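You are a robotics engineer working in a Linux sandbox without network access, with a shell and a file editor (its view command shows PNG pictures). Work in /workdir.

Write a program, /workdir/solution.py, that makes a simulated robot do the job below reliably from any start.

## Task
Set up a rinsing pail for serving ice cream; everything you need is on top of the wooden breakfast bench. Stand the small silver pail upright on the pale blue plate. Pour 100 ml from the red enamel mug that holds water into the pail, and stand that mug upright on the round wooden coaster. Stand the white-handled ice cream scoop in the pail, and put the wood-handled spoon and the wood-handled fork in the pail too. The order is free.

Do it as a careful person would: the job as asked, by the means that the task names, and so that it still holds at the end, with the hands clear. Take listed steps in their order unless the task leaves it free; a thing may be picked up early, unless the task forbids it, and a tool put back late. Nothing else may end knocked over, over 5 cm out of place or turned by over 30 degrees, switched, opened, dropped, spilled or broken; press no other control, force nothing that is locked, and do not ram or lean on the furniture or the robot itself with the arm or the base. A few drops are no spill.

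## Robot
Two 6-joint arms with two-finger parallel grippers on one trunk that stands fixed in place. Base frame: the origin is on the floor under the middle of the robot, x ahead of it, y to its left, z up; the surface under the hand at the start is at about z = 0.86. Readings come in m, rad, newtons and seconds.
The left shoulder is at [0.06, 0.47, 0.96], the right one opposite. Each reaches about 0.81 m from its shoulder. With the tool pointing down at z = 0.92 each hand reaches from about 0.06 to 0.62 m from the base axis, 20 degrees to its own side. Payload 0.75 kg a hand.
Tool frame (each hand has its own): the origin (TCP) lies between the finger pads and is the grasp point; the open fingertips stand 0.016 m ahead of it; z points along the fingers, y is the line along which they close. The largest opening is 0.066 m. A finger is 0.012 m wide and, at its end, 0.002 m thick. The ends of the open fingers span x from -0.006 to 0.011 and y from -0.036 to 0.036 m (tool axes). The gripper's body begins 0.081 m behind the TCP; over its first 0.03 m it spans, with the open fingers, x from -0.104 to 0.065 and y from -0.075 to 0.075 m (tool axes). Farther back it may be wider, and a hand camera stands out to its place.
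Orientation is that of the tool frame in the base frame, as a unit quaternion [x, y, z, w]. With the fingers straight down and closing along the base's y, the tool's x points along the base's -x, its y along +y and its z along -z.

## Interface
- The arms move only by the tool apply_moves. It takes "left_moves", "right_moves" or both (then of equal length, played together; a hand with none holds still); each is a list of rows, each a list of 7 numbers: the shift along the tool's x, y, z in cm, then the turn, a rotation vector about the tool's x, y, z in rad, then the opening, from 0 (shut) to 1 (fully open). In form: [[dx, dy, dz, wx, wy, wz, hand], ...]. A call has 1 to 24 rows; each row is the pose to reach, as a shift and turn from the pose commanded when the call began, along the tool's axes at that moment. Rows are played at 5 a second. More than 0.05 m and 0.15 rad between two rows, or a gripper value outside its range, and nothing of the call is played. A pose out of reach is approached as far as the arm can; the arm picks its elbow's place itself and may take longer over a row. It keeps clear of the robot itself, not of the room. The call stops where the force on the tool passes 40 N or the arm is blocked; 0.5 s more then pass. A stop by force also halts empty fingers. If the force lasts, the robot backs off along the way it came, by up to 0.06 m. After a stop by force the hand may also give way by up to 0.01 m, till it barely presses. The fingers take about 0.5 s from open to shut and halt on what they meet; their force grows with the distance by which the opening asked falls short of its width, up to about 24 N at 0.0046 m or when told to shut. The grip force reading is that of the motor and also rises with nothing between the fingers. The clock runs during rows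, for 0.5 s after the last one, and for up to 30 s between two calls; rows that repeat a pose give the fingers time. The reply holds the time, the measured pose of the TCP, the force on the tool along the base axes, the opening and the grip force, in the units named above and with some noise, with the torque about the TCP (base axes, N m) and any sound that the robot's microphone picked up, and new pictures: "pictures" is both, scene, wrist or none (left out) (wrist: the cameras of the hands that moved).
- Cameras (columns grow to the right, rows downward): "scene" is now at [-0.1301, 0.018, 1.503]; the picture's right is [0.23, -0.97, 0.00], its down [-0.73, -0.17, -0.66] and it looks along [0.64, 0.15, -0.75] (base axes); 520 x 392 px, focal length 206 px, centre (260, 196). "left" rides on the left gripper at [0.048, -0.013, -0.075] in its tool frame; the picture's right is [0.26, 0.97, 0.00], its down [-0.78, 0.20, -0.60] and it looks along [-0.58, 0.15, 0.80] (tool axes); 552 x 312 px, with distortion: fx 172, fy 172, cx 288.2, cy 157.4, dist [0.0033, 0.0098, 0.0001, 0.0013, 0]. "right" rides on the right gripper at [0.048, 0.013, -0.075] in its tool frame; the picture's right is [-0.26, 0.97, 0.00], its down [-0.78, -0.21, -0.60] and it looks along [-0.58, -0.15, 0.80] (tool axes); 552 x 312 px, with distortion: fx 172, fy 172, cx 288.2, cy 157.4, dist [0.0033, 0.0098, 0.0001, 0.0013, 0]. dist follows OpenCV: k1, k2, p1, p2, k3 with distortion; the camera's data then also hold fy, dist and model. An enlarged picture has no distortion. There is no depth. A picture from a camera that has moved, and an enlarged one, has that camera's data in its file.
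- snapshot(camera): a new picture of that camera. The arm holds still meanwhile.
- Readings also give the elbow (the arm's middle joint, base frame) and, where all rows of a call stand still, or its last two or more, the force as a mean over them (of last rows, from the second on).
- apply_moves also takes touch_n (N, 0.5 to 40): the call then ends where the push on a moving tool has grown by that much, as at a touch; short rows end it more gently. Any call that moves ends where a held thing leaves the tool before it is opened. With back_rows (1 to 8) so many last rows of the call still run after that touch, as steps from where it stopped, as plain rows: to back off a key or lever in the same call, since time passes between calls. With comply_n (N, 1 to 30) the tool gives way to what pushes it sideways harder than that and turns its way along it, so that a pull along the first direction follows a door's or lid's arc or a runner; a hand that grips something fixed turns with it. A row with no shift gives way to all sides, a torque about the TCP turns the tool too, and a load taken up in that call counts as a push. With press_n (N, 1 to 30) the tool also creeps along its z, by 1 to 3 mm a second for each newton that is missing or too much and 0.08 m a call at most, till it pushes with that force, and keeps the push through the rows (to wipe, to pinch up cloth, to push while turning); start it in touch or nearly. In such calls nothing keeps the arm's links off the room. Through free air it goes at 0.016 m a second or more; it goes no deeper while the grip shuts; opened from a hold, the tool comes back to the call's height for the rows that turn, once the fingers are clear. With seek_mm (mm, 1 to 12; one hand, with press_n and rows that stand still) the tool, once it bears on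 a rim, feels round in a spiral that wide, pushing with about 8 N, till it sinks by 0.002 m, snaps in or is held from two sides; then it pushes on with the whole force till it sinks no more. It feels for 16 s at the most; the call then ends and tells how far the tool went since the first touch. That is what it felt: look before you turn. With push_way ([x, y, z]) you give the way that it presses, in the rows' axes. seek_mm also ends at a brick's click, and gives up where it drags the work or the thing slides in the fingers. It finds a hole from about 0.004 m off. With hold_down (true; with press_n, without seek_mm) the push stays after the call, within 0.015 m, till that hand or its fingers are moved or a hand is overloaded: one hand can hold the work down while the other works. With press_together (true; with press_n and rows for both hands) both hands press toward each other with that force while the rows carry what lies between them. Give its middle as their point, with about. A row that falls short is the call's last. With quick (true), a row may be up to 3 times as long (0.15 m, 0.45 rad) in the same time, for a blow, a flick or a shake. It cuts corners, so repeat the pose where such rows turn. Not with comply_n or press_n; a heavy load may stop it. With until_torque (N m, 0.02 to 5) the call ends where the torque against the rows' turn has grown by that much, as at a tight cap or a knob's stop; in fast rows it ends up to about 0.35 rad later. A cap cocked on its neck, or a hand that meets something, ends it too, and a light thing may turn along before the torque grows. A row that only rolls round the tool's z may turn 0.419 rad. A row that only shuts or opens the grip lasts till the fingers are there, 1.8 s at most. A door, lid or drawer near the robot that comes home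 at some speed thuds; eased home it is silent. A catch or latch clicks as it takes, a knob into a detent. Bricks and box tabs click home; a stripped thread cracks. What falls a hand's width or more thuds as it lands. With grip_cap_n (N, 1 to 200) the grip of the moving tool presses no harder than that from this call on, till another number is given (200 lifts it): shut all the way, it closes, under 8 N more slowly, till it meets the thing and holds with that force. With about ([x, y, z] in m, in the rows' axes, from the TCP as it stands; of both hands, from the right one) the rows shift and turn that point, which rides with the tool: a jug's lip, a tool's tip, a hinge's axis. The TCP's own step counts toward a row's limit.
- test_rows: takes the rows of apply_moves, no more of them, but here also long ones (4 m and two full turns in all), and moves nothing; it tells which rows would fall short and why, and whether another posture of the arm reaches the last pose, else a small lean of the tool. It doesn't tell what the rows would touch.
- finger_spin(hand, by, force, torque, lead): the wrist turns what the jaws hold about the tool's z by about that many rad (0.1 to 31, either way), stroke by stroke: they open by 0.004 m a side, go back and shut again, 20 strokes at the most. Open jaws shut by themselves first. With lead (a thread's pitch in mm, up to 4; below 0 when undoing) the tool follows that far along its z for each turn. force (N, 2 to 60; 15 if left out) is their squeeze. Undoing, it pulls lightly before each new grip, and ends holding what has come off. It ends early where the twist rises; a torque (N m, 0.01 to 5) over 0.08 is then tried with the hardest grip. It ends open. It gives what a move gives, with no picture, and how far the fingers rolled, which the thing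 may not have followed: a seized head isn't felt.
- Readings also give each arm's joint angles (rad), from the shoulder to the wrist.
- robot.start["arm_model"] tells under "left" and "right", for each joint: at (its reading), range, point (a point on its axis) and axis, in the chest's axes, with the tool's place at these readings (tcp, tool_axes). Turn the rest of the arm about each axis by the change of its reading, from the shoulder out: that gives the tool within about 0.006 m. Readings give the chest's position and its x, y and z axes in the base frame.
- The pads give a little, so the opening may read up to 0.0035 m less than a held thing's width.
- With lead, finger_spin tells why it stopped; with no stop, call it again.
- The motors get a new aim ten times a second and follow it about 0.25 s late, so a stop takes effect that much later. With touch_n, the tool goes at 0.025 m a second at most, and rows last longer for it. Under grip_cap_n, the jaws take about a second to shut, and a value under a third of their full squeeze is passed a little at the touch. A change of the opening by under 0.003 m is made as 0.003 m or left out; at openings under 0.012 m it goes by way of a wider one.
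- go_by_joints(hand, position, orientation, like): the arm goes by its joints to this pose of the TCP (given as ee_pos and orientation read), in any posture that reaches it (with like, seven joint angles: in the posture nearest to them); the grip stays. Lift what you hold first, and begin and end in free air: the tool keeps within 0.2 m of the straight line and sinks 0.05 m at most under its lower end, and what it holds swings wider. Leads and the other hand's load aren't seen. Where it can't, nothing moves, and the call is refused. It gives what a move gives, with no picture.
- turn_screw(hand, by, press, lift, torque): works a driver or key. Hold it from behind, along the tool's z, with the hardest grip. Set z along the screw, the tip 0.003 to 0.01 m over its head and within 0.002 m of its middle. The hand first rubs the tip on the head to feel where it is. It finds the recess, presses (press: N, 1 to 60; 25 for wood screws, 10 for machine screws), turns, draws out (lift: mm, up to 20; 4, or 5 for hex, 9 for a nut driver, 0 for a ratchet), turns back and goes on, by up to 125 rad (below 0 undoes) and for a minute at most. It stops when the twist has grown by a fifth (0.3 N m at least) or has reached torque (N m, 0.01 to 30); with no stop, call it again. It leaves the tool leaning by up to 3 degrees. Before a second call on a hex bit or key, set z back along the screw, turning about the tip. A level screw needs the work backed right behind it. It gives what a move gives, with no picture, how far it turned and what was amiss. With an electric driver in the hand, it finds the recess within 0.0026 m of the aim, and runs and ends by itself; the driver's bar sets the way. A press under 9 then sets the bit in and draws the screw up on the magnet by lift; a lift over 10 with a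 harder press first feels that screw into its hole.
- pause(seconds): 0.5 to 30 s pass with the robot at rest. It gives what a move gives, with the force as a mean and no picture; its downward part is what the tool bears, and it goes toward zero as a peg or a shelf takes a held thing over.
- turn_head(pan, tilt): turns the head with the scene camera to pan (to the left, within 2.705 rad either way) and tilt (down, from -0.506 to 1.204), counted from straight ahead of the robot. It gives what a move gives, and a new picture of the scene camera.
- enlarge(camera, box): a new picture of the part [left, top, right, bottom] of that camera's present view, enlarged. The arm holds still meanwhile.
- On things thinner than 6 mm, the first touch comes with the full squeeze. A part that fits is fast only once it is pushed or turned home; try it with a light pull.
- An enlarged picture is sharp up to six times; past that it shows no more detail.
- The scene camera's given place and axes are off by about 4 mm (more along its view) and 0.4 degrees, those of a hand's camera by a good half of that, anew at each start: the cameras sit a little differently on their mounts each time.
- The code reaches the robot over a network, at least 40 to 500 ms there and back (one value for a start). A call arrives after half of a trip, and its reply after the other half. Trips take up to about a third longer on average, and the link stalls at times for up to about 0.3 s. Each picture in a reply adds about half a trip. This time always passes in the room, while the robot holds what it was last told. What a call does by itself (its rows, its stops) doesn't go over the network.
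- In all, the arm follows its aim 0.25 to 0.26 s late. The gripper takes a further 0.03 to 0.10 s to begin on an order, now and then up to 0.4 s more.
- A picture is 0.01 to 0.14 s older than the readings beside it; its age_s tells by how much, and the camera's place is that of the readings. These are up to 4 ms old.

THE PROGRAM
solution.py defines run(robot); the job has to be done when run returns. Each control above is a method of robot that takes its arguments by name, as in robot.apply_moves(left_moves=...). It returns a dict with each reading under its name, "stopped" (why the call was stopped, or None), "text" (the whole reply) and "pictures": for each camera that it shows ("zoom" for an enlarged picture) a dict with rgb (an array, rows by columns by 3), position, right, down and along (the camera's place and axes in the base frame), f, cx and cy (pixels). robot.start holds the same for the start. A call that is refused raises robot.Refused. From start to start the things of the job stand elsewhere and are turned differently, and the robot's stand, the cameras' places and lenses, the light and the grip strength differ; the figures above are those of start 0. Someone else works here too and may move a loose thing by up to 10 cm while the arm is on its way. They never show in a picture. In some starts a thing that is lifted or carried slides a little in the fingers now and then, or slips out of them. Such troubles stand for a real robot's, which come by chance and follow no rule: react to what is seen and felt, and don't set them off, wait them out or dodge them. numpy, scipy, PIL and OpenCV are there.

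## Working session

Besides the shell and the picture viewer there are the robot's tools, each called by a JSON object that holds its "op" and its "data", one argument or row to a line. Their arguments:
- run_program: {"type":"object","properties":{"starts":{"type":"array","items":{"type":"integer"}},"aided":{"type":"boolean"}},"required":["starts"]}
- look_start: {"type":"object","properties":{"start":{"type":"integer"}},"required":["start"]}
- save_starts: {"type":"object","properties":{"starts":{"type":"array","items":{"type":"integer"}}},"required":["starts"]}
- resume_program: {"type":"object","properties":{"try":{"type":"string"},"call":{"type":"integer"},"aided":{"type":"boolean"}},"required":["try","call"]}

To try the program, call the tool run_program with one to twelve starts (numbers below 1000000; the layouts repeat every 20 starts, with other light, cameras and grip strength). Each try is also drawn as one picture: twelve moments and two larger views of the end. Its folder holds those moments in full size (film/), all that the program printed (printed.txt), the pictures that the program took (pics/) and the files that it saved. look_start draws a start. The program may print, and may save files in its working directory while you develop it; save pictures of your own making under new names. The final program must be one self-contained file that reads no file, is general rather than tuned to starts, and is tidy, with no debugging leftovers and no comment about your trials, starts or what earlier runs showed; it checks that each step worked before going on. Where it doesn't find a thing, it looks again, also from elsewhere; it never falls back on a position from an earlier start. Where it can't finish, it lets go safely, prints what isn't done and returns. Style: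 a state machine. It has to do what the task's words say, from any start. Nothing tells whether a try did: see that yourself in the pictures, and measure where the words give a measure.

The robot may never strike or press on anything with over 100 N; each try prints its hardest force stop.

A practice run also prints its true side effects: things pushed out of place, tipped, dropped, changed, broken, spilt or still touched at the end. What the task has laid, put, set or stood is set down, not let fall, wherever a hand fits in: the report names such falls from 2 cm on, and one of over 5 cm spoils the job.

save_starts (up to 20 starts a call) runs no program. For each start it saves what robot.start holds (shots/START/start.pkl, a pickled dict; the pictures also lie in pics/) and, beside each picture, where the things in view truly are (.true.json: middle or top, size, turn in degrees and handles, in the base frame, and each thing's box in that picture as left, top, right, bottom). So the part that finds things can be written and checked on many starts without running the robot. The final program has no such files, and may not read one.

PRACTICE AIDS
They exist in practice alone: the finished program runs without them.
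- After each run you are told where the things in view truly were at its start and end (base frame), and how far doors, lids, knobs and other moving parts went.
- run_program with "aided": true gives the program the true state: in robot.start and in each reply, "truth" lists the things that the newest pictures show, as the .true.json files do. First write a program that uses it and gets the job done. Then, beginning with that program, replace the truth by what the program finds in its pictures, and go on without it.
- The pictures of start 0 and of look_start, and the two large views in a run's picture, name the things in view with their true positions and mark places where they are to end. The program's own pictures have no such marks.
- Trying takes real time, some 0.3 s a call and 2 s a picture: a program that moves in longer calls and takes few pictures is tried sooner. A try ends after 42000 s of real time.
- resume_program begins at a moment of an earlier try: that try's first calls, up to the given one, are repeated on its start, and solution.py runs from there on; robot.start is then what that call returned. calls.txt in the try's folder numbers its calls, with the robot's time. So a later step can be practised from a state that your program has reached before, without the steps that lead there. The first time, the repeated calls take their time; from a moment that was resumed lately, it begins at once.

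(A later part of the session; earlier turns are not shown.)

```bash
cd /workdir && cat src/e_find.py src/f_things.py
```

```text
def ramp(value, zero, one):
    return np.clip((value - zero) / (one - zero), 0, 1).astype(np.float32)


class Colours:
    """How much each pixel of a picture looks like each material, judged against the bench's wood."""

    def __init__(self, rgb):
        red, green, blue = np.moveaxis(blur(rgb, 0.6) + 4, -1, 0)
        wood = (red > 70) & (red > 1.25 * blue) & (green > 1.1 * blue) & (green > 0.6 * red) & (red < 2.8 * blue)
        if wood.sum() < 200:
            wood = red > 0
        coolness = np.log(blue / red)
        coolness = 1 - coolness / min(-0.3, np.median(coolness[wood]))
        hue = np.log(green / blue) / np.maximum(np.log(red / blue), 0.1)
        tinge = hue - np.median(hue[wood])
        self.shade = np.log(blur(rgb, 0.6) + 15)
        self.light = light = green / np.median(green[wood])
        self.grey = ramp(coolness, 0.35, 0.7) * ramp(light, 0.06, 0.1)
        self.pale = self.grey * ramp(light, 0.35, 0.7)
        self.red = ramp(green / red, 0.58, 0.45) * ramp((green - blue) / red, 0.3, 0.2)
        self.brown = ramp(light, 1.2, 0.8) * ramp(coolness, 0.8, 0.5) * ramp(hue, 0.2, 0.3) * ramp(tinge, 0.0, -0.07)
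        self.wood = ramp(np.abs(coolness + 0.2), 0.95, 0.8) * ramp(light, 0.15, 0.25) * ramp(np.abs(tinge), 0.25, 0.15)


def ring_candidates(view, z, radius, area, count=10, step=0.002):
    """Middles of the level circles at height z along which the picture's edges run best."""
    grid = Grid(area[0] - radius, area[1] + radius, area[2] - radius, area[3] + radius, step)
    rgb, valid = grid.plan(view, z)
    shade = np.log(blur(rgb, 0.6) + 15)
    slope = cv2.Sobel(shade, -1, 0, 1) / 8 + 1j * cv2.Sobel(shade, -1, 1, 0) / 8
    edges = valid * (slope ** 2).sum(-1) / ((np.abs(slope) ** 2).sum(-1) + 0.1 ** 2)
    n = int(radius / step) + 4
    offset = np.arange(-n, n + 1)[:, None] + 1j * np.arange(-n, n + 1) + 1e-9
    band = np.exp(-0.5 * (np.abs(offset) - radius / step) ** 2)
    kernel = band / band.sum() * (offset / np.abs(offset)) ** 2
    score = sum(cv2.filter2D(part(edges).astype(np.float32), -1, part(kernel), borderType=cv2.BORDER_CONSTANT)
                for part in (np.real, np.imag))
    rows, columns = np.nonzero(score == cv2.dilate(score, disc(6)))
    best = np.argsort(-score[rows, columns])[:count]
    return grid.place(rows[best], columns[best], z)


def search(score, guesses, steps):
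    """Narrows in on the parameters with the best score(parameters, slack). Gives that score and them."""
    random = np.random.default_rng(0)
    for width in (3, 2.5, 2, 1.5, 1, 0.7, 0.5, 0.3, 0.2, 0):
        scores = score(guesses, 0.0014 + 0.0005 * width)
        order = np.argsort(-scores)[:12]
        best = guesses[order]
        guesses = np.r_[best, np.resize(best, (240, len(steps))) + width * random.normal(0, steps, (240, len(steps)))]
    return scores[order[0]], best[0]


def edge(view, points, across):
    """How clearly, from 0 to 1, the colour differs on the two sides of points."""
    step = view.at(view.colours.shade, points + across) - view.at(view.colours.shade, points - across)
    step = np.linalg.norm(step - 0.6 * step.mean(-1, keepdims=True), axis=-1)
    return step / np.hypot(step, 0.15)


def outward(view, curves):
    """The directions in which curves that run anticlockwise are crossed in the picture."""
    return unit(np.cross(curves - view.pose.p, np.gradient(curves, axis=1)))


def seen_mean(seen, values):
    """The mean of values over the points that are seen; it counts for less where these are few."""
    return (values * seen).sum(1) / np.maximum(seen.sum(1), 0.5 * seen.shape[1])


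def around(point, reach):
    return point[0] - reach, point[0] + reach, point[1] - reach, point[1] + reach


# ---------------------------------------------------------------- the things of the job

class Thing:
    """Something to be found. score(view, poses, slack) tells how well a batch of poses matches a picture."""

    name, hollow, inside, enough, pose = "", False, False, 0.0, None

    @property
    def points(self):
        return self.pose.map(self.cloud)

    def any_grips(self):
        """Its grips, and those that serve only to shift it."""
        return self.grips()

    def hiding(self, view):
        """The view without what this hides. A flat thing counts as nearer than it is, so that it hides its like."""
        share = 1.0 if self.hollow else 0.7
        return view.behind(view.pose.p + share * (self.points - view.pose.p), share * 0.004)

    def refine(self, view, pose):
        """The best match near a pose on the bench: its score and pose."""
        steps = np.array([0.001, 0.001, 0, 0, 0, 0.012])

        def score(guesses, slack):
            return self.score(view, nudge(pose, guesses * steps), slack) - 2e-4 * (guesses ** 2).sum(1)

        best, guess = search(score, np.zeros((1, 6)), steps > 0)
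        return best, nudge(pose, guess * steps)


class Round(Thing):
    """Its pose has the origin in the middle of its foot."""

    radius = foot_radius = height = 0.0

    def __init__(self):
        levels = np.linspace(0, self.height, int(self.height / 0.006) + 2)
        self.cloud = np.concatenate([ring(self.radius_at(z), int(1000 * self.radius), z) for z in levels])

    @property
    def middle(self):
        return self.pose.map(UP * self.height / 2)

    @property
    def top(self):
        return self.pose.map(UP * self.height)

    def radius_at(self, z):
        return self.foot_radius + (self.radius - self.foot_radius) * z / self.height

    def rim(self, view, poses):
        rim = poses.map(ring(self.radius, 60, self.height))
        return rim, outward(view, rim)

    def outline(self, view, poses):
        """Points down one side of the wall as it is seen, round the foot, and up the other side."""
        eye, run = poses.inverse().map([view.pose.p]), np.linspace(-1.85, 1.85, 36)
        spread = np.arccos(np.minimum(self.radius_at(eye[..., 2]) / apart(eye, 0), 0.9))
        z = self.height * np.maximum(np.abs(run) - 1, 0)[:, None]
        outline = poses.map(self.radius_at(z) * heading(bearing(eye) + spread * np.clip(run, -1, 1)) + z * UP)
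        return outline, outward(view, outline)

    def match(self, view, area, ground):
        """The best match of the thing standing in an area at the height ground(point): its score and pose."""
        tops = ring_candidates(view, BENCH_Z + self.height + 0.005 * self.hollow, self.radius, area)
        if self.hollow:
            tops = view.at_height(view.project(tops), ground(tops)[:, None] + self.height)
        poses = Pose(tops - self.height * UP)
        likely = np.argsort(-self.score(view, poses, 0.003))[:3]
        return max((self.refine(view, poses[i]) for i in likely), key=first)

    def rim_grips(self, sides, pitches, depth, radius):
        """Tool poses, in the thing's frame, that pinch its wall from above on these sides."""
        side, pitch, flip = combinations(sides, pitches, (0, math.pi)).T
        slope = (self.radius - self.foot_radius) / self.height
        rim = Pose(R=rot_z(side)) @ Pose([radius, 0, self.height], rot_y(math.pi + slope) @ rot_z(flip + math.pi / 2))
        return rim @ Pose(0.4 * depth * UP, rot_y(pitch)) @ Pose(np.outer(0.6 * depth / np.cos(pitch) - FINGERTIP, UP))


class Plate(Round):
    name, radius, foot_radius, height, enough = "plate", 0.1, 0.1, 0.013, 0.6

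    def score(self, view, poses, slack):
        rim, out = self.rim(view, poses)
        inside, outside = (view.at(view.colours.grey, rim + side * out) for side in (-0.005, 0.01))
        return seen_mean(view.sees(rim), edge(view, rim, slack * out) * inside * (1 - 0.7 * outside))


class Coaster(Round):
    name, radius, foot_radius, height, enough = "coaster", 0.042, 0.046, 0.009, 0.28

    def score(self, view, poses, slack):
        """A pale wooden face within dark bark."""
        light, (rim, out) = view.colours.light, self.rim(view, poses)
        bark, beside = view.at(light, rim + slack * out), view.at(light, rim + 0.009 * out - 0.004 * UP)
        fit = ramp(bark / view.at(light, rim - slack * out), 0.9, 0.35) * ramp(bark / beside, 1.0, 0.7)
        return seen_mean(view.sees(rim), fit * view.at(view.colours.wood, rim - 0.004 * out))


class Pail(Round):
    name, radius, foot_radius, height, enough = "pail", 0.0675, 0.054, 0.1, 0.5
    hollow, floor, opening, wall = True, 0.004, 0.036, 0.0035

    def score(self, view, poses, slack):
        """The rim round a grey inside, and from the side also the outline."""
        rim, outline = (seen_mean(view.sees(curve), edge(view, curve, slack * out))
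                        for curve, out in (self.rim(view, poses), self.outline(view, poses)))
        inside = poses.map(ring(0.8 * self.radius, 30, self.height))
        share = 0.3 * (apart(view.pose.p, poses.p[0]) > 3 * self.radius)
        return rim ** (1 - share) * outline ** share * ramp(seen_mean(view.sees(inside), view.at(view.colours.grey, inside)), 0, 0.6)

    def grips(self):
        return self.rim_grips(all_round(16), np.linspace(-0.75, 0.75, 7), 0.028, 0.0635)


class Mug(Round):
    """Its x axis points to the handle."""

    name, radius, foot_radius, height, enough = "mug", 0.036, 0.036, 0.075, 0.5
    hollow, bore, floor, opening, wall = True, 0.034, 0.005, 0.03, 0.0035
    CLING = 0.033
    HANDLE = np.array([[0.036 + 0.034 * math.sin(a), 0, 0.04 + 0.021 * math.cos(a)] for a in np.linspace(0.2, 2.9, 16)])

    def __init__(self):
        super().__init__()
        self.body, self.cloud = self.cloud, np.r_[self.cloud, self.HANDLE + (0.005, 0, 0)]

    def score(self, view, poses, slack):
        """The metal bead along the rim, and red enamel below it."""
        red, (bead, out) = view.colours.red, self.rim(view, poses)
        sides = [(bead + 0.0019 * side * out, (slack - 0.0006) * side * out) for side in (-1, 1)]
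        fit = sum(edge(view, at, step) * (1 - view.at(red, at - step)) for at, step in sides) / 2
        wall = poses.map(ring(self.bore, 30, self.height - 0.013))
        return seen_mean(view.sees(bead), fit) * ramp(seen_mean(view.sees(wall), view.at(red, wall)), 0.1, 0.45)

    def match(self, view, area, ground):
        score, pose = super().match(view, area, ground)
        turned = pose @ Pose(R=rot_z(all_round(72)))
        handles, body = turned.map(self.HANDLE), pose.map(self.body)
        beside = view.behind((body + view.pose.p) / 2, 0.002).sees(handles)
        return score, turned[((view.at(view.colours.red, handles) - 0.5) * beside).sum(1).argmax()]

    def volume(self, depth):
        return 1e6 * math.pi * self.bore ** 2 * depth

    def water(self, view, pose):
        """The millilitres in the mug, from the water line on its far wall, or None if that is not seen."""
        levels = np.arange(0.006, self.height - 0.009, 0.0002)
        eye = pose.inverse().map(view.pose.p)
        foot = self.bore * heading(bearing(-eye) + np.linspace(-0.9, 0.9, 41))
        lines = foot + np.multiply.outer(levels[:, None] - foot @ pose.R[2] / pose.R[2, 2], UP)
        at_rim = lines + (eye - lines) * (self.height - lines[..., 2:]) / (eye[2] - lines[..., 2:])
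        shown = (view.sees(pose.map(lines)) & (apart(at_rim, 0) < self.bore - 0.003))[:-8]
        redness = view.at(view.colours.shade, pose.map(lines)) @ (0.4, -0.5, -0.5)
        step = (np.clip(redness[8:] - redness[:-8], -0.6, 0.6) * shown).sum(1) / (shown.sum(1) + 4)
        if step.max() < 0.12:
            return None
        near = np.clip(step - 0.6 * step.max(), 0, None) * (np.abs(np.arange(len(step)) - step.argmax()) < 10)
        return self.volume(np.average(levels[4:-4], weights=near) - self.floor)

    def tilt_keeping(self, millilitres):
        """The tilt at which just that much stays in the mug."""
        tilts, across = np.linspace(0.05, 1.55, 200), np.linspace(-1, 1, 201)
        depth = np.maximum(self.height - self.floor - np.outer(np.tan(tilts), self.bore * (1 + across)), 0)
        kept = self.volume(np.average(depth, axis=1, weights=np.sqrt(1 - across ** 2)))
        return np.interp(-millilitres, -kept, tilts) + self.CLING

    def grips(self):
        return self.rim_grips(np.radians([-90, -70, 70, 90]), [0], 0.022, 0.0343)


class Utensil(Thing):
    """A long thing. Its pose has the origin at the handle's end and x toward the working end."""

    def __init__(self, name, sections, parts, wooden, holds, enough):
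        self.name, self.wooden, self.holds, self.enough = name, wooden, holds, enough
        self.sections = np.array(sections) / 1000
        self.length, self.height = self.sections[-1, 0], 2 * self.section(0.07)[1]
        self.wall = 2 * self.section(holds[0])[0]
        self.opening = self.wall + 0.024
        self.along = np.arange(0.003, self.length - 0.002, 0.004)
        self.wide, self.thick = self.section(self.along)
        self.spine = np.outer(self.along, [1, 0, 0])
        self.part = np.searchsorted(parts, self.along)
        self.ends = np.outer([0, self.length] + [parts[0]] * wooden, [1, 0, 0])
        self.cloud = np.concatenate([np.c_[self.along, y * self.wide, z * self.thick] for y, z, _ in ring(1, 8)])

    @property
    def middle(self):
        return self.pose.map([self.length / 2, 0, 0])

    @property
    def inside(self):
        """Whether it leans in the pail."""
        return self.pose is not None and self.pose.R[2, 0] < -0.3

    def section(self, along):
        """Half the width and half the thickness, that far from the handle's end."""
        return [np.interp(along, self.sections[:, 0], column / 2) for column in self.sections[:, 1:].T]

    def score(self, view, poses, slack):
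        """Outline and colour of handle, neck and working end; the worst of these parts counts most."""
        c, (x, y, z) = view.colours, poses.R.transpose(2, 0, 1)[:, :, None]
        spine, ends = poses.map(self.spine), poses.map(self.ends)
        across = unit(np.cross(x, spine - view.pose.p))
        half = across * np.hypot(self.wide * (across * y).sum(-1), self.thick * (across * z).sum(-1))[..., None]

        def colour(points):
            return np.where(self.wooden & (self.part == 0), view.at(c.brown, points), view.at(c.pale, points))

        left, right = (edge(view, spine + side * half, slack * across)
                       * (0.4 + 0.6 * colour(spine + side * (half - slack * across))) for side in (-1, 1))
        fit = np.sqrt(left * right) * (0.3 + 0.7 * np.maximum(colour(spine - 0.3 * half), colour(spine + 0.3 * half)))
        seen = view.sees(spine - 1.2 * half) & view.sees(spine + 1.2 * half)
        mean, weights = seen_mean(seen, fit), seen * (self.part == np.arange(3)[:, None, None])
        worst = (((fit * weights).sum(2) + mean) / (weights.sum(2) + 1)).min(0)
        return (0.6 * mean + 0.4 * worst) * (0.8 + 0.2 * np.where(view.sees(ends), edge(view, ends, slack * x), 0.6).mean(1))

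    def resting(self, level, ground):
        """Level poses at height 0, raised onto the ground and tipped so that the thing's middle lies lowest."""
        slopes, middle = np.linspace(-0.15, 0.15, 11), np.array([self.length / 2, 0, 0])
        heights = (ground(level.map(self.spine))[..., None, :] + np.outer(slopes, self.along - middle[0])).max(-1)
        lift = np.multiply.outer(heights.min(-1) + self.height / 2, UP)
        return level @ Pose(middle + lift, rot_y(slopes[heights.argmin(-1)])) @ Pose(-middle)

    def match(self, view, area, ground):
        """The best match of the thing lying in an area: its score and pose."""
        c, grid, z = view.colours, Grid(*area, 0.003), BENCH_Z + self.height / 2
        pale = view.at(c.pale, grid.points(z))
        ridge = (blur(pale, 1) - blur(pale, 6)) * (pale > 0.5) * view.sees(grid.points(z))
        necks = grid.place(*np.nonzero(ridge >= min(0.2, ridge.max())), z)[::2]
        neck = self.along[self.part == 1].mean()
        rough = sum(view.at(c.brown if self.wooden and not part else c.pale, necks[:, None] + ring(along - neck, 120))
                    for along, part in zip(self.along[2::4], self.part[2::4]))
        i, j = np.unravel_index(np.argsort(-rough, axis=None)[:3000], rough.shape)

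        def lying(guess):
            return self.resting(Pose(guess * LEVEL, rot_z(guess[..., 2])) @ Pose([-neck, 0, 0]), ground)

        score, best = search(lambda guesses, slack: self.score(view, lying(guesses), slack),
                             np.c_[necks[i, :2], all_round(120)[j]], (0.001, 0.001, 0.012))
        return score, lying(best)

    def handle_grips(self, holds, leans):
        """Tool poses, in the thing's frame, that pinch the handle with the fingertips just over the bench."""
        hold, lean, pitch, flip = combinations(holds, leans, np.linspace(-0.75, 0.75, 7), (0, math.pi)).T
        tips = np.c_[hold, 0 * hold, -0.4 * self.height + 0.006 * np.abs(np.sin(pitch)) + 0.01 * np.abs(lean)]
        return Pose(tips, rot_x(lean) @ rot_y(math.pi + pitch) @ rot_z(flip)).backed(FINGERTIP)

    def grips(self):
        return self.handle_grips(self.holds, [0])

    def any_grips(self):
        return self.handle_grips((self.holds[0], 0.07), (-0.25, 0, 0.25))

    def leaning(self, pail, side, skew, out, up=0.0, roll=0.0, air=0.0):
        """Poses in the pail: the handle over a side of the rim, the tip that far out and skew rad from opposite."""
        tips = np.stack(np.broadcast_arrays(-out * np.cos(side + skew), -out * np.sin(side + skew), pail.floor + up), -1)
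        over = np.multiply.outer(pail.height + 0.7 * self.height + air, UP)
        down = unit(tips - pail.radius * heading(side) - over)
        turn = rot_z(bearing(down)) @ rot_y(-np.arcsin(down[..., 2])) @ rot_x(roll)
        return Pose(pail.pose.p + tips, turn) @ Pose([-self.length, 0, 0])

    def match_inside(self, view, pail):
        """The best match of the thing in the pail, leaning about the way it last did: its score and pose."""
        lean = bearing(-self.pose.R[:, 0])

        def score(guesses, slack):
            poses = self.leaning(pail, *guesses.T)
            broadside = np.linalg.norm(np.cross(poses.R[..., 0], unit(pail.top - view.pose.p)), axis=-1)
            doubt = (guesses - (lean, 0, 0.047, 0)) ** 2 @ (0.1, 0.01, 400, 100)
            return self.score(view, poses, slack) * ramp(broadside, 0, 0.6) - doubt

        guesses = combinations(lean + np.linspace(-1.2, 1.2, 49), np.linspace(-1.4, 1.4, 15), [0.047], (0, 0.02))
        best, guess = search(score, guesses, (0.015, 0.04, 0.001, 0.002))
        return best, self.leaning(pail, *guess)


def make_utensils():
    handle = [(0, 14, 8), (79, 14, 8), (81, 9, 2)]
    scoop = [(0, 12, 12), (7, 21, 21), (30, 24, 24), (70, 25, 25), (115, 14, 14), (143, 15, 15),
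             (148, 32, 20), (157, 44, 28), (166, 48, 30), (175, 44, 28), (184, 32, 20), (190, 8, 6)]
    bowl = [(128, 9, 2), (132, 24, 4), (139, 36, 6), (148, 41, 8), (158, 36, 6), (165, 24, 4), (169, 6, 2)]
    tines = [(129, 9, 2), (131, 23, 2), (190, 23, 2)]
    return [Utensil("scoop", scoop, (0.08, 0.142), wooden=False, holds=(0.035, 0.05), enough=0.38),
            Utensil("fork", handle + tines, (0.08, 0.13), wooden=True, holds=(0.022, 0.04), enough=0.44),
            Utensil("spoon", handle + bowl, (0.08, 0.128), wooden=True, holds=(0.018, 0.03), enough=0.44)]
```

```bash
cd /workdir && cat src/g_plan.py
```

```text
# ---------------------------------------------------------------- planning

class Space:
    """What is in the way of a hand and its load."""

    def __init__(self, things, back):
        self.tree = cKDTree(np.concatenate([thing.points for thing in things] + [np.zeros((1, 3))]))
        self.back = back

    def clearance(self, points):
        """How near points come to a thing of the job, up to 4 cm."""
        return np.minimum(self.tree.query(points, distance_upper_bound=0.04)[0], 0.04).min(-1)

    def intrusion(self, points):
        """How deep points reach among the other things, which stand behind those of the job."""
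        return np.clip(np.minimum(points[..., 0] - self.back, BENCH_Z + 0.11 - points[..., 2]), 0, None).max(-1)

    def cost(self, points, least=0.003):
        clearance = self.clearance(points)
        return np.where(clearance < least, np.inf, 0.008 / (clearance + 1e-6)) + 30 * self.intrusion(points)


def strain(arm, *poses):
    """The cost of taking poses in turn: high near the arm's limits, endless beyond them or too near the bench."""
    joints = np.array([arm.chain.inverse(pose) for pose in poses])
    room = np.min([arm.chain.room(q) for q in joints], 0)
    smooth = (np.abs(np.diff(joints, axis=0)) < 0.9).all((0, -1))
    lowest = np.min([pose.map(HAND_CORNERS)[..., 2] for pose in poses], (0, -1))
    cost = 0.15 / np.clip(room, 0.06, 0.5) + 25 * np.maximum(Chain.EASY_ELBOW - joints[..., 2].min(0), 0) ** 2
    return np.where((room > 0.06) & smooth & (lowest > BENCH_Z + 0.03), cost, np.inf)


def turning(arm, start, end, limit):
    most = np.abs(arm.chain.inverse(end) - arm.chain.inverse(start)).max(-1)
    return np.where(most < limit, 0.15 * most, np.inf)


def feasible(poses, costs):
    """The poses whose cost is not endless, but at least one, and their costs."""
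    keep = np.argsort(costs)[:max(1, np.isfinite(costs).sum())]
    return poses[keep], costs[keep]


def cheapest(rough, extra):
    """The least of rough[i] + extra(i) and its index; extra is never negative, and asked for only where needed."""
    best = np.inf, 0
    for i in np.argsort(rough)[:200]:
        if rough[i] >= best[0]:
            break
        best = min(best, (rough[i] + extra(i), i), key=first)
    return best


class Errand:
    """Standing a vessel on its goal: which arm does it, how it holds the thing, and where it lets go."""

    HOVER, RISE, SLANT = 0.065, 0.03, 0.0

    def __init__(self, thing, goal, world, arms):
        self.thing, self.goal, self.world, self.arms = thing, goal, world, arms
        self.arm, self.hold, self.cost = None, None, np.inf
        self.held, self.setbacks = False, 0
        self.hand, self.grips = hand_cloud(thing.opening), thing.grips()
        self.limit = 2.7 if thing.hollow else np.inf

    @property
    def grasp(self):
        return self.thing.pose @ self.hold.inverse()

    def hover(self, tool):
        return tool.backed(self.HOVER) if self.thing.hollow else tool.shifted(self.HOVER * UP)

    def entry(self, places):
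        """From where, counted from a place, the thing is lowered to it."""
        return self.RISE * UP - self.SLANT * LEVEL * places.R[..., 0]

    def candidates(self):
        """Poses in which the thing may be left, and their own costs."""
        return Pose(self.goal.top, rot_z(all_round(24))), np.zeros(24)

    def obstacles(self):
        return self.world.space(self.thing, self.goal)

    def places(self):
        """The candidates that nothing blocks, and their costs."""
        poses, costs = self.candidates()
        sweep = [poses.shifted(share * self.entry(poses)).map(self.thing.cloud[::3])
                 for share in np.arange(0, 1, 0.015 / self.RISE)]
        return feasible(poses, costs + 2 * self.obstacles().cost(np.concatenate(sweep, 1)))

    def taking(self, arm, grasps, space, enough=np.inf):
        """The costs of taking the thing with these tool poses; those that are above enough may fall short."""
        costs = strain(arm, self.hover(grasps), grasps, grasps.shifted(0.04 * UP))
        costs += 2 * (1 + grasps.R[:, 2, 2]) ** 2 + 15 * grasps.R[:, 2, 1] ** 2
        likely = costs < enough
        hands = [pose[likely].map(self.hand) for pose in (grasps, self.hover(grasps))]
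        costs[likely] += space.cost(np.concatenate(hands, 1))
        return costs

    def leaving(self, arm, hold, start, places, space):
        """The least cost of letting go of the thing at one of the places, and the tool's pose for it."""
        poses, costs = places
        tools = poses @ hold.inverse()
        costs = costs + strain(arm, tools.shifted(self.entry(poses)), tools, tools.backed(0.05))
        costs += turning(arm, start, tools, self.limit) if start else 0
        cost, i = cheapest(costs, lambda j: space.cost(tools[j].map(self.hand), 0.006))
        return cost, tools[i]

    def release(self):
        """The tool's pose for letting go of the thing as it is held now; after setbacks, another than the best."""
        poses, costs = self.places()
        places = poses, costs + self.setbacks * np.random.random(len(costs))
        cost, tool = self.leaving(self.arm, self.hold, self.arm.pose, places, self.world.space(self.thing))
        if cost == np.inf:
            raise Setback("there is no way to set the %s down" % self.thing.name)
        return tool

    def plan(self, whim):
        """Chooses arm and hold, the more at random the greater whim is."""
        space, places = self.world.space(self.thing), self.places()
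        grasps, holds = self.thing.pose @ self.grips, self.grips.inverse()
        costs = np.concatenate([self.taking(arm, grasps, space) for arm in self.arms])
        choices = [(arm, holds[i], grasps[i]) for arm in self.arms for i in range(len(holds.p))]
        self.cost, k = cheapest(costs + whim * np.random.random(len(costs)),
                                lambda j: self.leaving(*choices[j], places, space)[0])
        self.arm, self.hold, _ = choices[k]
        return self


class Insertion(Errand):
    """Leaning a utensil in the pail nearly as it will rest. Skewed alike, all three reach the floor past each other."""

    RISE, SLANT = 0.125, 0.06
    SEATS = {"scoop": (1.0, 0.9), "fork": (5.2, 0.9)}

    def candidates(self):
        thing, pail = self.thing, self.goal
        side, skew, up, roll, air = combinations(all_round(24), np.linspace(-0.9, 0.9, 5), (0, 0.01, 0.02),
                                                 all_round(8), (0.012, 0.06, 0.15) if thing.wooden else [0.012]).T
        poses = thing.leaning(pail, side, skew, 0.046 - 0.45 * thing.wide.max() + 0.1 * up, 0.008 + up, roll, air)
        best_side, best_skew = self.SEATS.get(thing.name, (side, skew))
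        off_seat = np.hypot(apart(heading(side), heading(best_side)), skew - best_skew)
        return poses, ramp(off_seat, 0.1, 0.8) + 40 * up + 5 * air + 0.2 * np.sin(roll) ** 2

    def obstacles(self):
        return self.world.space(self.thing, self.goal, self.world.plate)


class Relay(Errand):
    """Setting a thing down elsewhere on the bench, so that its own errand becomes easier."""

    def __init__(self, errand):
        super().__init__(errand.thing, errand.goal, errand.world, errand.arms)
        thing, world = self.thing, self.world
        x, y, yaw = combinations(np.linspace(world.front, world.back - 0.05, 7), np.arange(-0.32, 0.5, 0.04), all_round(12)).T
        poses = Pose(np.c_[x, y, 0 * x + BENCH_Z], rot_z(yaw))
        poses = poses[world.ground(poses.p) == BENCH_Z]
        if not thing.hollow:
            poses = poses @ Pose([-thing.holds[0], 0, thing.height / 2])
        points, space = poses.map(thing.cloud[::3]), self.obstacles()
        within = np.all((points[..., 0] > world.front - 0.02) & (points[..., 0] < world.back - 0.025), 1)
        poses, _ = feasible(poses, np.where(within & (space.clearance(points) > 0.015), 0, np.inf))
        costs, places, grips = np.full(len(poses.p), np.inf), errand.places(), errand.grips
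        for arm, i in itertools.product(self.arms, range(len(grips.p))):
            leaving = errand.leaving(arm, grips[i].inverse(), None, places, space)[0]
            if leaving < costs.min() + 1:
                costs = np.minimum(costs, leaving + errand.taking(arm, poses @ grips[i], space, costs - leaving))
        self.stations, self.grips = feasible(poses, costs), thing.any_grips()

    def candidates(self):
        return self.stations

    def obstacles(self):
        return self.world.space(self.thing)


class Pour:
    """Tilting the held mug over the pail, about the lip that lies opposite the fingers."""

    TILTS = np.linspace(0, 1.58, 12)
    SHORT, HEIGHT, RUN_UP, LIFT = 0.014, 0.038, 0.09, 0.03

    def __init__(self, errand, pail):
        self.errand, self.mug, self.pail = errand, errand.thing, pail
        arm, sides = errand.arm, all_round(24)
        tools = [self.tool(np.full(len(sides), tilt), sides) for tilt in self.TILTS]
        costs = strain(arm, *tools) + turning(arm, arm.pose, tools[0], errand.limit)
        if not np.isfinite(costs.min()):
            raise Setback("there is no way to tilt the mug over the pail")
        self.side = sides[costs.argmin()]

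    def tool(self, tilt, side):
        """The tool's pose; the mug starts off nearer to the shoulder, and is over the pail before the water runs."""
        hand, top = self.errand.hold.inverse(), self.pail.top
        run_up = np.multiply.outer(self.RUN_UP * ramp(tilt, 0.6, 0), unit((self.errand.arm.chain.shoulder - top) * LEVEL))
        height = np.multiply.outer(self.HEIGHT + self.LIFT * ramp(tilt, 0.68, 0.3), UP)
        middle = Pose(top - self.SHORT * heading(side) + run_up + height, rot_z(side) @ rot_y(tilt))
        return middle @ Pose(-UP * self.mug.height / 2, rot_z(math.pi - bearing(hand.p))) @ hand

    def run(self, brim, last):
        """Tilts until the water is at the brim, then briskly on so that it does not dribble, and back."""
        arm = self.errand.arm
        for start, end, turn in ((0, brim, 0.3), (brim, last, 0.35), (last, 0, 0.4)):
            arm.follow(lambda t: arm.solve(self.tool(start + t * (end - start), self.side)), turn=turn)
            if end == last:
                arm.wait(2)
```

```bash
cd /workdir && cat src/h_job.py; cat exp/common.py exp/aid.py; cat dev/mk.sh
```

```text
# ---------------------------------------------------------------- the job

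class World:
    """Where the things were last seen."""

    AREA = (0.12, 0.64, -0.6, 0.8)

    def __init__(self):
        self.mats = self.plate, self.coaster = [Plate(), Coaster()]
        self.vessels = self.pail, self.mug = [Pail(), Mug()]
        self.utensils = make_utensils()
        self.things = self.mats + self.vessels + self.utensils
        self.front, self.back = np.inf, 0.0

    def ground(self, points):
        """The height of what bears a thing at these points."""
        mats = [mat.height * (apart(points, mat.top) < mat.radius) for mat in self.mats if mat.pose]
        return sum(mats, np.full(points.shape[:-1], BENCH_Z))

    def space(self, *left_out):
        return Space([thing for thing in self.things if thing.pose and thing not in left_out], self.back)

    def locate(self, thing, view, area=AREA):
        """Looks for a thing in a picture and notes where it is. False if it is not there."""
        for other in [self.plate] + self.vessels + self.utensils:
            if other.pose and other is not thing:
                view = other.hiding(view)
        found, enough = False, thing.enough
        if thing.inside:
            score, pose = thing.match_inside(view, self.pail)
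            if score > 0.22:
                thing.pose, found, enough = pose, True, max(enough, score + 0.1)
                view = thing.hiding(view)
        elif thing in self.mats and thing.pose:
            found = any(vessel.pose and apart(vessel.top, thing.top) < thing.radius for vessel in self.vessels)
        if thing.pose:
            area = (area[0], min(area[1], self.back + 0.02), *area[2:])
        score, pose = thing.match(view, area, self.ground)
        if score >= enough and not (found and apart(pose.p, thing.pose.p) < 0.009):
            if not thing.pose:
                self.note_extent(pose.map(thing.cloud)[:, 0])
            thing.pose, found = pose, True
        return found

    def note_extent(self, x):
        """Where the job's things were laid out, the bench is free; the other things stand behind them."""
        self.front, self.back = min(self.front, x.mean()), max(self.back, x.max() + 0.015)

    def done(self, thing, goal):
        if thing.hollow and thing.pose and goal.pose:
            return apart(thing.top, goal.top) < 0.3 * goal.radius
        return thing.inside


class Job:
    """The state machine: each state is a method that returns the next one."""

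    MOST_ATTEMPTS, MOST_SETBACKS = 7, 30

    def __init__(self, robot):
        self.robot = robot
        self.arms = Arm(robot, "left"), Arm(robot, "right")
        self.eyes, self.world = Eyes(robot, self.arms), World()
        world = self.world
        self.steps = [(world.pail, world.plate), (world.mug, world.coaster)] + [(u, world.pail) for u in world.utensils]
        self.errand, self.missing = None, list(world.things)
        self.attempts, self.setbacks = collections.Counter(), 0
        self.filling, self.surplus, self.poured = None, None, False

    def run(self):
        state = self.prepare
        while state:
            try:
                state = state()
            except (Setback, self.robot.Refused) as trouble:
                print("Setback in %s: %s" % (state.__name__, trouble))
                state = self.recover

    # States

    def prepare(self):
        """Calibrates cameras and arms."""
        for arm in self.arms:
            arm.jump(arm.PARK)
        self.eyes.turn_head(*self.eyes.HEAD)
        self.eyes.bench = self.eyes.survey()
        for arm in self.arms:
            usable = 0
            for posture in self.eyes.POSTURES:
                arm.swing(posture)
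                usable += self.eyes.calibrate(arm)
            arm.jump(arm.PARK)
            if not usable:
                raise Setback("the %s camera could not be calibrated" % arm.side)
        return self.inspect

    def inspect(self):
        """Finds all things anew, which also shows whether the last step has worked."""
        self.errand, self.missing = None, sorted(self.world.things, key=lambda thing: thing.inside)
        for _ in range(2):
            if self.missing:
                self.eyes.bench = view = self.eyes.survey()
                self.missing = [thing for thing in self.missing if not self.world.locate(thing, view)]
        return self.search if self.missing else self.choose

    def search(self):
        """Looks for missing things through the hands' cameras."""
        world = self.world
        spots = [thing.middle for thing in self.missing if thing.pose]
        for spot in spots + [np.array([0.36, y, BENCH_Z]) for y in (0.5, 0.2, -0.05, -0.3)]:
            if any(self.attempts[thing] < self.MOST_ATTEMPTS for thing in self.missing):
                arm = min(self.arms, key=lambda each: apart(each.chain.shoulder, spot))
                tools, tilts = self.eyes.lookouts(arm, spot)
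                costs = 3 * tilts + strain(arm, tools) + world.space().cost(tools.map(hand_cloud(arm.MAX_GAP)))
                arm.opening = 1.0
                self.travel(arm, tools[costs.argmin()])
                view = self.eyes.unblocked(self.eyes.hand_view(arm, spot, 300))
                sought = [thing for thing in world.utensils if thing.inside and thing not in self.missing] + self.missing
                found = [thing for thing in sought if world.locate(thing, view, around(spot, 0.2))]
                self.missing = [thing for thing in self.missing if thing not in found]
                self.park(arm)
        self.attempts.update(3 * self.missing)
        return self.choose

    def choose(self):
        """Plans the first open step that can be done."""
        world = self.world
        for thing, goal in self.open_steps():
            if thing in self.missing or goal in self.missing or self.attempts[thing] >= self.MOST_ATTEMPTS:
                continue
            whim = 0.25 * self.attempts[thing]
            errand = (Errand if thing.hollow else Insertion)(thing, goal, world, self.arms).plan(whim)
            if errand.cost > 4.6:
                errand = min(errand, Relay(errand).plan(whim), key=lambda each: each.cost)
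            if np.isfinite(errand.cost):
                self.errand = errand
                self.attempts[thing] += 1
                return self.measure if thing is world.mug and self.surplus is None else self.approach
        return self.finish

    def measure(self):
        """Reads the water level in the standing mug."""
        mug = self.world.mug
        view = self.eyes.close_up(mug.top, 2400)
        self.filling = mug.water(view, mug.refine(view, mug.pose)[1])
        return self.approach

    def approach(self):
        """Brings the open hand over the thing and then round it, looking each time whether it is still there."""
        errand = self.errand
        arm, thing = errand.arm, errand.thing
        arm.opening = thing.opening / arm.MAX_GAP
        self.travel(arm, errand.hover(errand.grasp))
        self.eyes.calibrate(arm)
        self.confirm(arm, thing)
        near = errand.hover(errand.grasp).toward(errand.grasp, 0.4 if thing.height > 0.015 else 0.65)
        arm.line(near, speed=0.06)
        arm.settle(near)
        self.confirm(arm, thing)
        if thing.height > 0.015:
            arm.line(errand.grasp, speed=0.04)
        else:
            arm.line(errand.grasp.shifted(0.006 * UP), speed=0.04)
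            arm.land(errand.grasp, 0.013)
        if not thing.hollow:
            self.confirm(arm, thing)
        return self.take

    def take(self):
        """Shuts the fingers and lifts the thing."""
        errand = self.errand
        arm, thing, grasp = errand.arm, errand.thing, errand.grasp
        arm.grip(thing.wall + 0.009)
        arm.grip(0, 3)
        if not 0.55 * thing.wall < arm.gap < thing.wall + 0.007:
            raise Setback("the fingers have missed the %s" % thing.name)
        squeeze = grasp.R[:, 1] * (grasp.R[:, 1] @ (arm.pose.p - grasp.p))
        errand.hold = arm.pose.inverse() @ thing.pose.shifted(squeeze)
        errand.held, arm.loaded, arm.least_gap = True, thing.hollow, min(0.7 * thing.wall, 0.92 * arm.gap)
        arm.line(arm.pose.shifted(0.025 * UP), speed=0.05)
        if not thing.hollow:
            arm.line(arm.pose.shifted(0.03 * UP), speed=0.07)
        return self.pour if self.pour_is_due() else self.carry

    def pour(self):
        """Tilts the mug until only the surplus stays in it, and checks what is left."""
        arm, mug = self.errand.arm, self.world.mug
        pour = Pour(self.errand, self.world.pail)
        self.bear(pour.tool(0.0, pour.side))
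        if self.has_moved(self.world.pail):
            return self.pour
        content = self.filling or self.gauge()
        if content is None:
            raise Setback("the water level cannot be seen")
        if self.surplus is None:
            self.surplus = content - WANTED_ML
        aim = self.surplus
        for _ in range(2):
            pour.run(mug.tilt_keeping(content) - 0.1, mug.tilt_keeping(aim))
            content = self.gauge() or 0.0
            self.poured = content < self.surplus + 25
            if self.poured:
                break
            aim -= 0.6 * (content - self.surplus)
        return self.carry

    def carry(self):
        """Takes the thing to its goal and lowers it there."""
        errand = self.errand
        release = errand.release()
        self.bear(release.shifted(errand.entry(release @ errand.hold)))
        if self.has_moved(errand.goal):
            return self.carry
        if isinstance(errand, Insertion):
            self.insert(release)
        else:
            self.set_down(release)
        return self.let_go

    def put_back(self):
        """Returns the thing to where it was taken from."""
        self.bear(self.errand.grasp.shifted(0.03 * UP))
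        self.set_down(self.errand.grasp)
        return self.let_go

    def let_go(self):
        """Opens the hand and takes the arm out of the way."""
        errand = self.errand
        arm, thing = errand.arm, errand.thing
        errand.held, arm.loaded, arm.least_gap = False, False, -1.0
        if not arm.opening:
            arm.grip(thing.wall + 0.009)
        arm.grip(thing.opening)
        ways_out = [arm.pose.backed(0.05), arm.pose.shifted(0.04 * UP), arm.pose]
        arm.line(max(ways_out, key=lambda pose: min(0, arm.chain.room(arm.chain.inverse(pose)))), speed=0.06)
        self.park(arm)
        return self.inspect

    def recover(self):
        """Decides how to go on after a setback."""
        errand = self.errand
        self.setbacks += 1 if errand else 5
        if errand is None:
            return self.finish if self.setbacks > self.MOST_SETBACKS else self.choose if self.world.back else self.prepare
        errand.setbacks += 1
        arm = errand.arm
        if not errand.held or arm.gap < 0.0012 or errand.setbacks > 6:
            return self.let_go if self.setbacks <= self.MOST_SETBACKS or errand.held else self.finish
        if arm.gap < arm.least_gap:
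            arm.least_gap = 0.0012
            errand.hold = errand.hold.shifted(0.022 * errand.thing.hollow * UP)
            if errand.thing is not self.world.pail:
                return self.put_back
        elif errand.setbacks < 2 and self.pour_is_due():
            return self.pour
        return self.carry if errand.setbacks < 4 else self.put_back

    def finish(self):
        """Tells what is not done."""
        undone = ["the %s is not %s the %s" % (thing.name, "on" if thing.hollow else "in", goal.name)
                  for thing, goal in self.steps if not self.world.done(thing, goal)]
        undone += ["the %s cannot be seen" % thing.name for thing in self.missing]
        undone += [] if self.poured else ["the water is not poured"]
        print("Not done: %s." % "; ".join(undone) if undone else "The rinsing pail is set up.")

    # Checks and motions that the states share

    def open_steps(self):
        return [(thing, goal) for thing, goal in self.steps
                if not self.world.done(thing, goal) or thing is self.world.mug and not self.poured]

    def pour_is_due(self):
        return self.errand.thing is self.world.mug and not self.poured and self.world.pail not in self.missing

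    def confirm(self, arm, thing):
        """Makes sure through the hand's camera that a thing is where it was; less strictly with each attempt."""
        score, pose = thing.refine(arm.blocking(self.eyes.hand_view(arm)), thing.pose)
        shift = (self.errand.grasp.inverse() @ pose @ self.errand.hold.inverse()).p
        leeway = 0.8 + 0.2 * self.attempts[thing]
        if score * leeway < (0.6 if thing.hollow else 0.22) or np.linalg.norm(shift / (0.018, 0.011, 0.018)) > leeway:
            raise Setback("the %s has been moved" % thing.name)

    def has_moved(self, goal):
        """Looks past the arm and its load for the goal, unless they hide most of it."""
        before, load = goal.top, copy.copy(self.errand.thing)
        load.pose = self.errand.arm.pose @ self.errand.hold
        view = load.hiding(self.eyes.unblocked(self.eyes.close_up(goal.middle, 800)))
        if view.sees(before + ring(goal.radius)).mean() > 0.42:
            self.world.locate(goal, view, around(before, 0.12))
        return apart(goal.top, before) > 0.009

    def gauge(self):
        """The millilitres in the held mug, roughly, or None."""
        arm, mug = self.errand.arm, self.world.mug
        arm.wait(1.0)
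        return mug.water(arm.blocking(self.eyes.hand_view(arm)), arm.pose @ self.errand.hold)

    def travel(self, arm, target, load=np.zeros((0, 3)), left_out=None):
        """Swings an arm to a pose, in an arch high enough to clear what stands on the bench."""
        space, start, end = self.world.space(left_out), arm.joints, arm.solve(target)
        cloud, times = np.r_[hand_cloud(arm.gap), load], np.linspace(0, 1, 40)

        def shortfall(arch):
            points = arm.chain.forward(arched(start, end, arch, times)).map(cloud)
            free = np.minimum(space.clearance(points), points[..., 2].min(1) - BENCH_Z)
            free -= space.intrusion(points + (0.03, 0, -0.06))
            wanted = np.minimum(0.03, np.minimum(free[0] + 0.2 * times, free[-1] + 0.2 * (1 - times)) - 0.004)
            return max(0, (wanted - free).max()) + 0.002 * arch

        arm.swing(end, min(np.arange(0, 0.8, 0.1), key=shortfall))

    def park(self, arm):
        self.travel(arm, arm.chain.forward(arm.PARK + (0.1, 0, 0, 0, 0, 0)))
        arm.jump(arm.PARK)

    def bear(self, target):
        """Brings the loaded tool to a pose; a vessel stays upright and goes just over what is in its way."""
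        errand = self.errand
        arm, thing, hold = errand.arm, errand.thing, errand.hold
        if thing.hollow:
            space, start, end = self.world.space(thing), arm.pose @ hold, target @ hold
            for z in max(start.p[2], end.p[2]) + np.arange(0, 0.16, 0.005):
                lifted, arrived = (pose.shifted((z - pose.p[2]) * UP) for pose in (start, end))
                if space.clearance(lifted.toward(arrived, np.linspace(0, 1, 20)).map(thing.cloud)).min() > errand.RISE - 0.002:
                    break
            arm.line(lifted @ hold.inverse(), hold, speed=0.07)
            arm.line(arrived @ hold.inverse(), hold, speed=0.08, turn=0.4)
            arm.line(target, speed=0.06)
        else:
            self.travel(arm, target, hold.map(thing.cloud), thing)
        arm.settle(target)

    def set_down(self, release):
        arm, thing = self.errand.arm, self.errand.thing
        arm.line(release.shifted(0.015 * UP), speed=0.04)
        arm.land(release, 0.03)
        thing.pose = release @ self.errand.hold

    def insert(self, release):
        arm, thing = self.errand.arm, self.errand.thing
        above = arm.pose
        try:
            arm.line(release, speed=0.045)
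            if arm.pose.p[2] > release.p[2] + 0.009 + 0.005 * self.errand.setbacks:
                raise Setback("the %s has met something in the pail" % thing.name)
        except Setback:
            if arm.gap > arm.least_gap:
                arm.line(above, speed=0.06)
            else:
                thing.pose = release @ self.errand.hold
            raise
        thing.pose = release @ self.errand.hold
import pickle, time, traceback
class Rec:
    def __init__(s, robot):
        s.r=robot; s.start=robot.start; s.Refused=robot.Refused; s.log=[('start',{},s.strip(robot.start))]; s.notes=[]
    def strip(s,r):
        d={k:v for k,v in r.items() if k!='pictures'}
        d['pictures']={c:{a:b for a,b in p.items() if a!='rgb'} for c,p in r.get('pictures',{}).items()}
        return d
    def __getattr__(s,n):
        f=getattr(s.r,n)
        def g(**k):
            try: r=f(**k)
            except s.Refused as e:
                s.log.append((n,k,{'refused':str(e),'pictures':{}})); raise
            s.log.append((n,k,s.strip(r))); return r
        return g
    def note(s,*a): s.notes.append((len(s.log)-1,)+a)
def run(robot):
    np.set_printoptions(precision=4,suppress=True,linewidth=200)
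    rec=Rec(robot)
    try: main(rec)
    except Exception: print(traceback.format_exc())
    finally: pickle.dump((rec.log,rec.notes),open('log.pkl','wb'))
def main(robot):
    job=Job(robot)
    def hook(name):
        f=getattr(job,name)
        def g(*a,**k):
            e=job.errand
            robot.note('state',name,dict(errors=job.eyes.errors.copy(),poses={t.name:(t.pose.p,t.pose.R) for t in job.world.things if t.pose},thing=e and e.thing.name,arm=e and e.arm and e.arm.side,hold=e and e.hold and (e.hold.p,e.hold.R),kind=type(e).__name__,cost=e and e.cost,filling=job.filling,missing=[t.name for t in job.missing]))
            out=f(*a,**k)
            if name in('gauge','has_moved'): robot.note('result',name,out)
            return out
        g.__name__=name
        setattr(job,name,g)
    for n,f in list(vars(Job).items()):
        if callable(f) and n not in('run','__init__','open_steps','pour_is_due'): hook(n)
    try: job.run()
    finally: robot.note('errors',job.eyes.errors.copy())
#!/bin/bash
# usage: mk.sh files...  -> solution.py
cd /workdir; cat "$@" > solution.py; python3 -m py_compile solution.py
```

```bash
cd /workdir && cat runs/028_start1013/printed.txt; ls runs/028_start1013; cat dev/trace.py; cat dev/chk.py; ls shots | head -3; ls shots/0 shots/0/pics
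```

```text
Setback in take: stopped in row 5 (left hand): the held thing left the tool; the commanded pose is now the measured one
Setback in take: stopped in row 1 (left hand): the force on the tool passed its limit at 40 N (the readings are from after the stop); the commanded pose is now the measured one
Setback in carry: the fork has met something in the pail
Setback in take: stopped in row 5 (right hand): the held thing left the tool; the commanded pose is now the measured one
The rinsing pail is set up.
calls.txt
film.png
log.pkl
printed.txt
solution.py
# usage: trace.py RUNPAT [from to] : prints calls and changes of the true poses
exec(open('/workdir/dev/S.py').read())
a,b=(int(sys.argv[2]),int(sys.argv[3])) if len(sys.argv)>2 else (1,10**6)
for r in runs(sys.argv[1]):
    last={}
    for i,(n,k,d) in enumerate(r.log):
        ch=[]
        for name,t in r.truth(i).items():
            key=(t['centre'],t['yaw'],t['tilt'],t['foot_top_z'][0])
            if last.get(name)!=key: ch.append('%s %s y%d t%d f%.3f'%((name,)+key)); last[name]=key
        if a<=i<=b and (ch or len(sys.argv)>2):
            st=r.state_at(i); side=st[2]['arm'] or 'left'
            print(i,'%.1f'%d.get('time_s',0),n[:8],st[1],r.tcp(i,side).p.round(3),d.get(side+'_finger_gap',''),d.get(side+'_force',''),(d.get('stopped') or '')[:70],'|',' ; '.join(ch))
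# usage: chk.py RUNS : summary of each try and a sheet with the last view of pail and mug
exec(open('/workdir/dev/S.py').read())
ims=[]
for r in runs(*sys.argv[1:]):
    S=r.states(); last=S[-1][2]
    g=[n[3] and round(n[3]) for n in r.notes if n[1]=='result' and n[2]=='gauge']; mv=sum(bool(n[3]) for n in r.notes if n[1]=='result' and n[2]=='has_moved')
    F=max(np.linalg.norm(e[2].get(s+'_force',0)) for e in r.log for s in('left','right'))
    tilt=max([np.degrees(np.arccos((r.tcp(i,'left')@Pose(*r.state_at(i)[2]['hold'])).R[2,2])) for i,e in enumerate(r.log) if e[0]=='pause' and e[1]['seconds']==2]+[0])
    print(r.name,'fill %.0f tilt %.1f gauge'%(last['filling'] or 0,tilt),g,'goalmoves',mv,'F%.0f'%F,' '.join('%s%s:%s%.1f'%(s[2]['thing'][:3],'R'*(s[2]['kind']=='Relay'),s[2]['arm'][0],s[2]['cost']) for s in r.states('approach')))
    v=r.sv(len(r.surveys())-1); P=last['poses']
    im=np.hstack([crop(v,P['mug'][0]+.03*UP,125,1.5)[:,80:-80],crop(v,P['pail'][0]+.07*UP,125,1.5)[:,15:-15]]); ims.append(text(np.ascontiguousarray(im),r.name))
sheet(ims,3)
0
1
10
shots/0:
pics
start.pkl

shots/0/pics:
000_left.json
000_left.png
000_left.true.json
000_right.json
000_right.png
000_right.true.json
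000_scene.json
000_scene.png
000_scene.true.json
```

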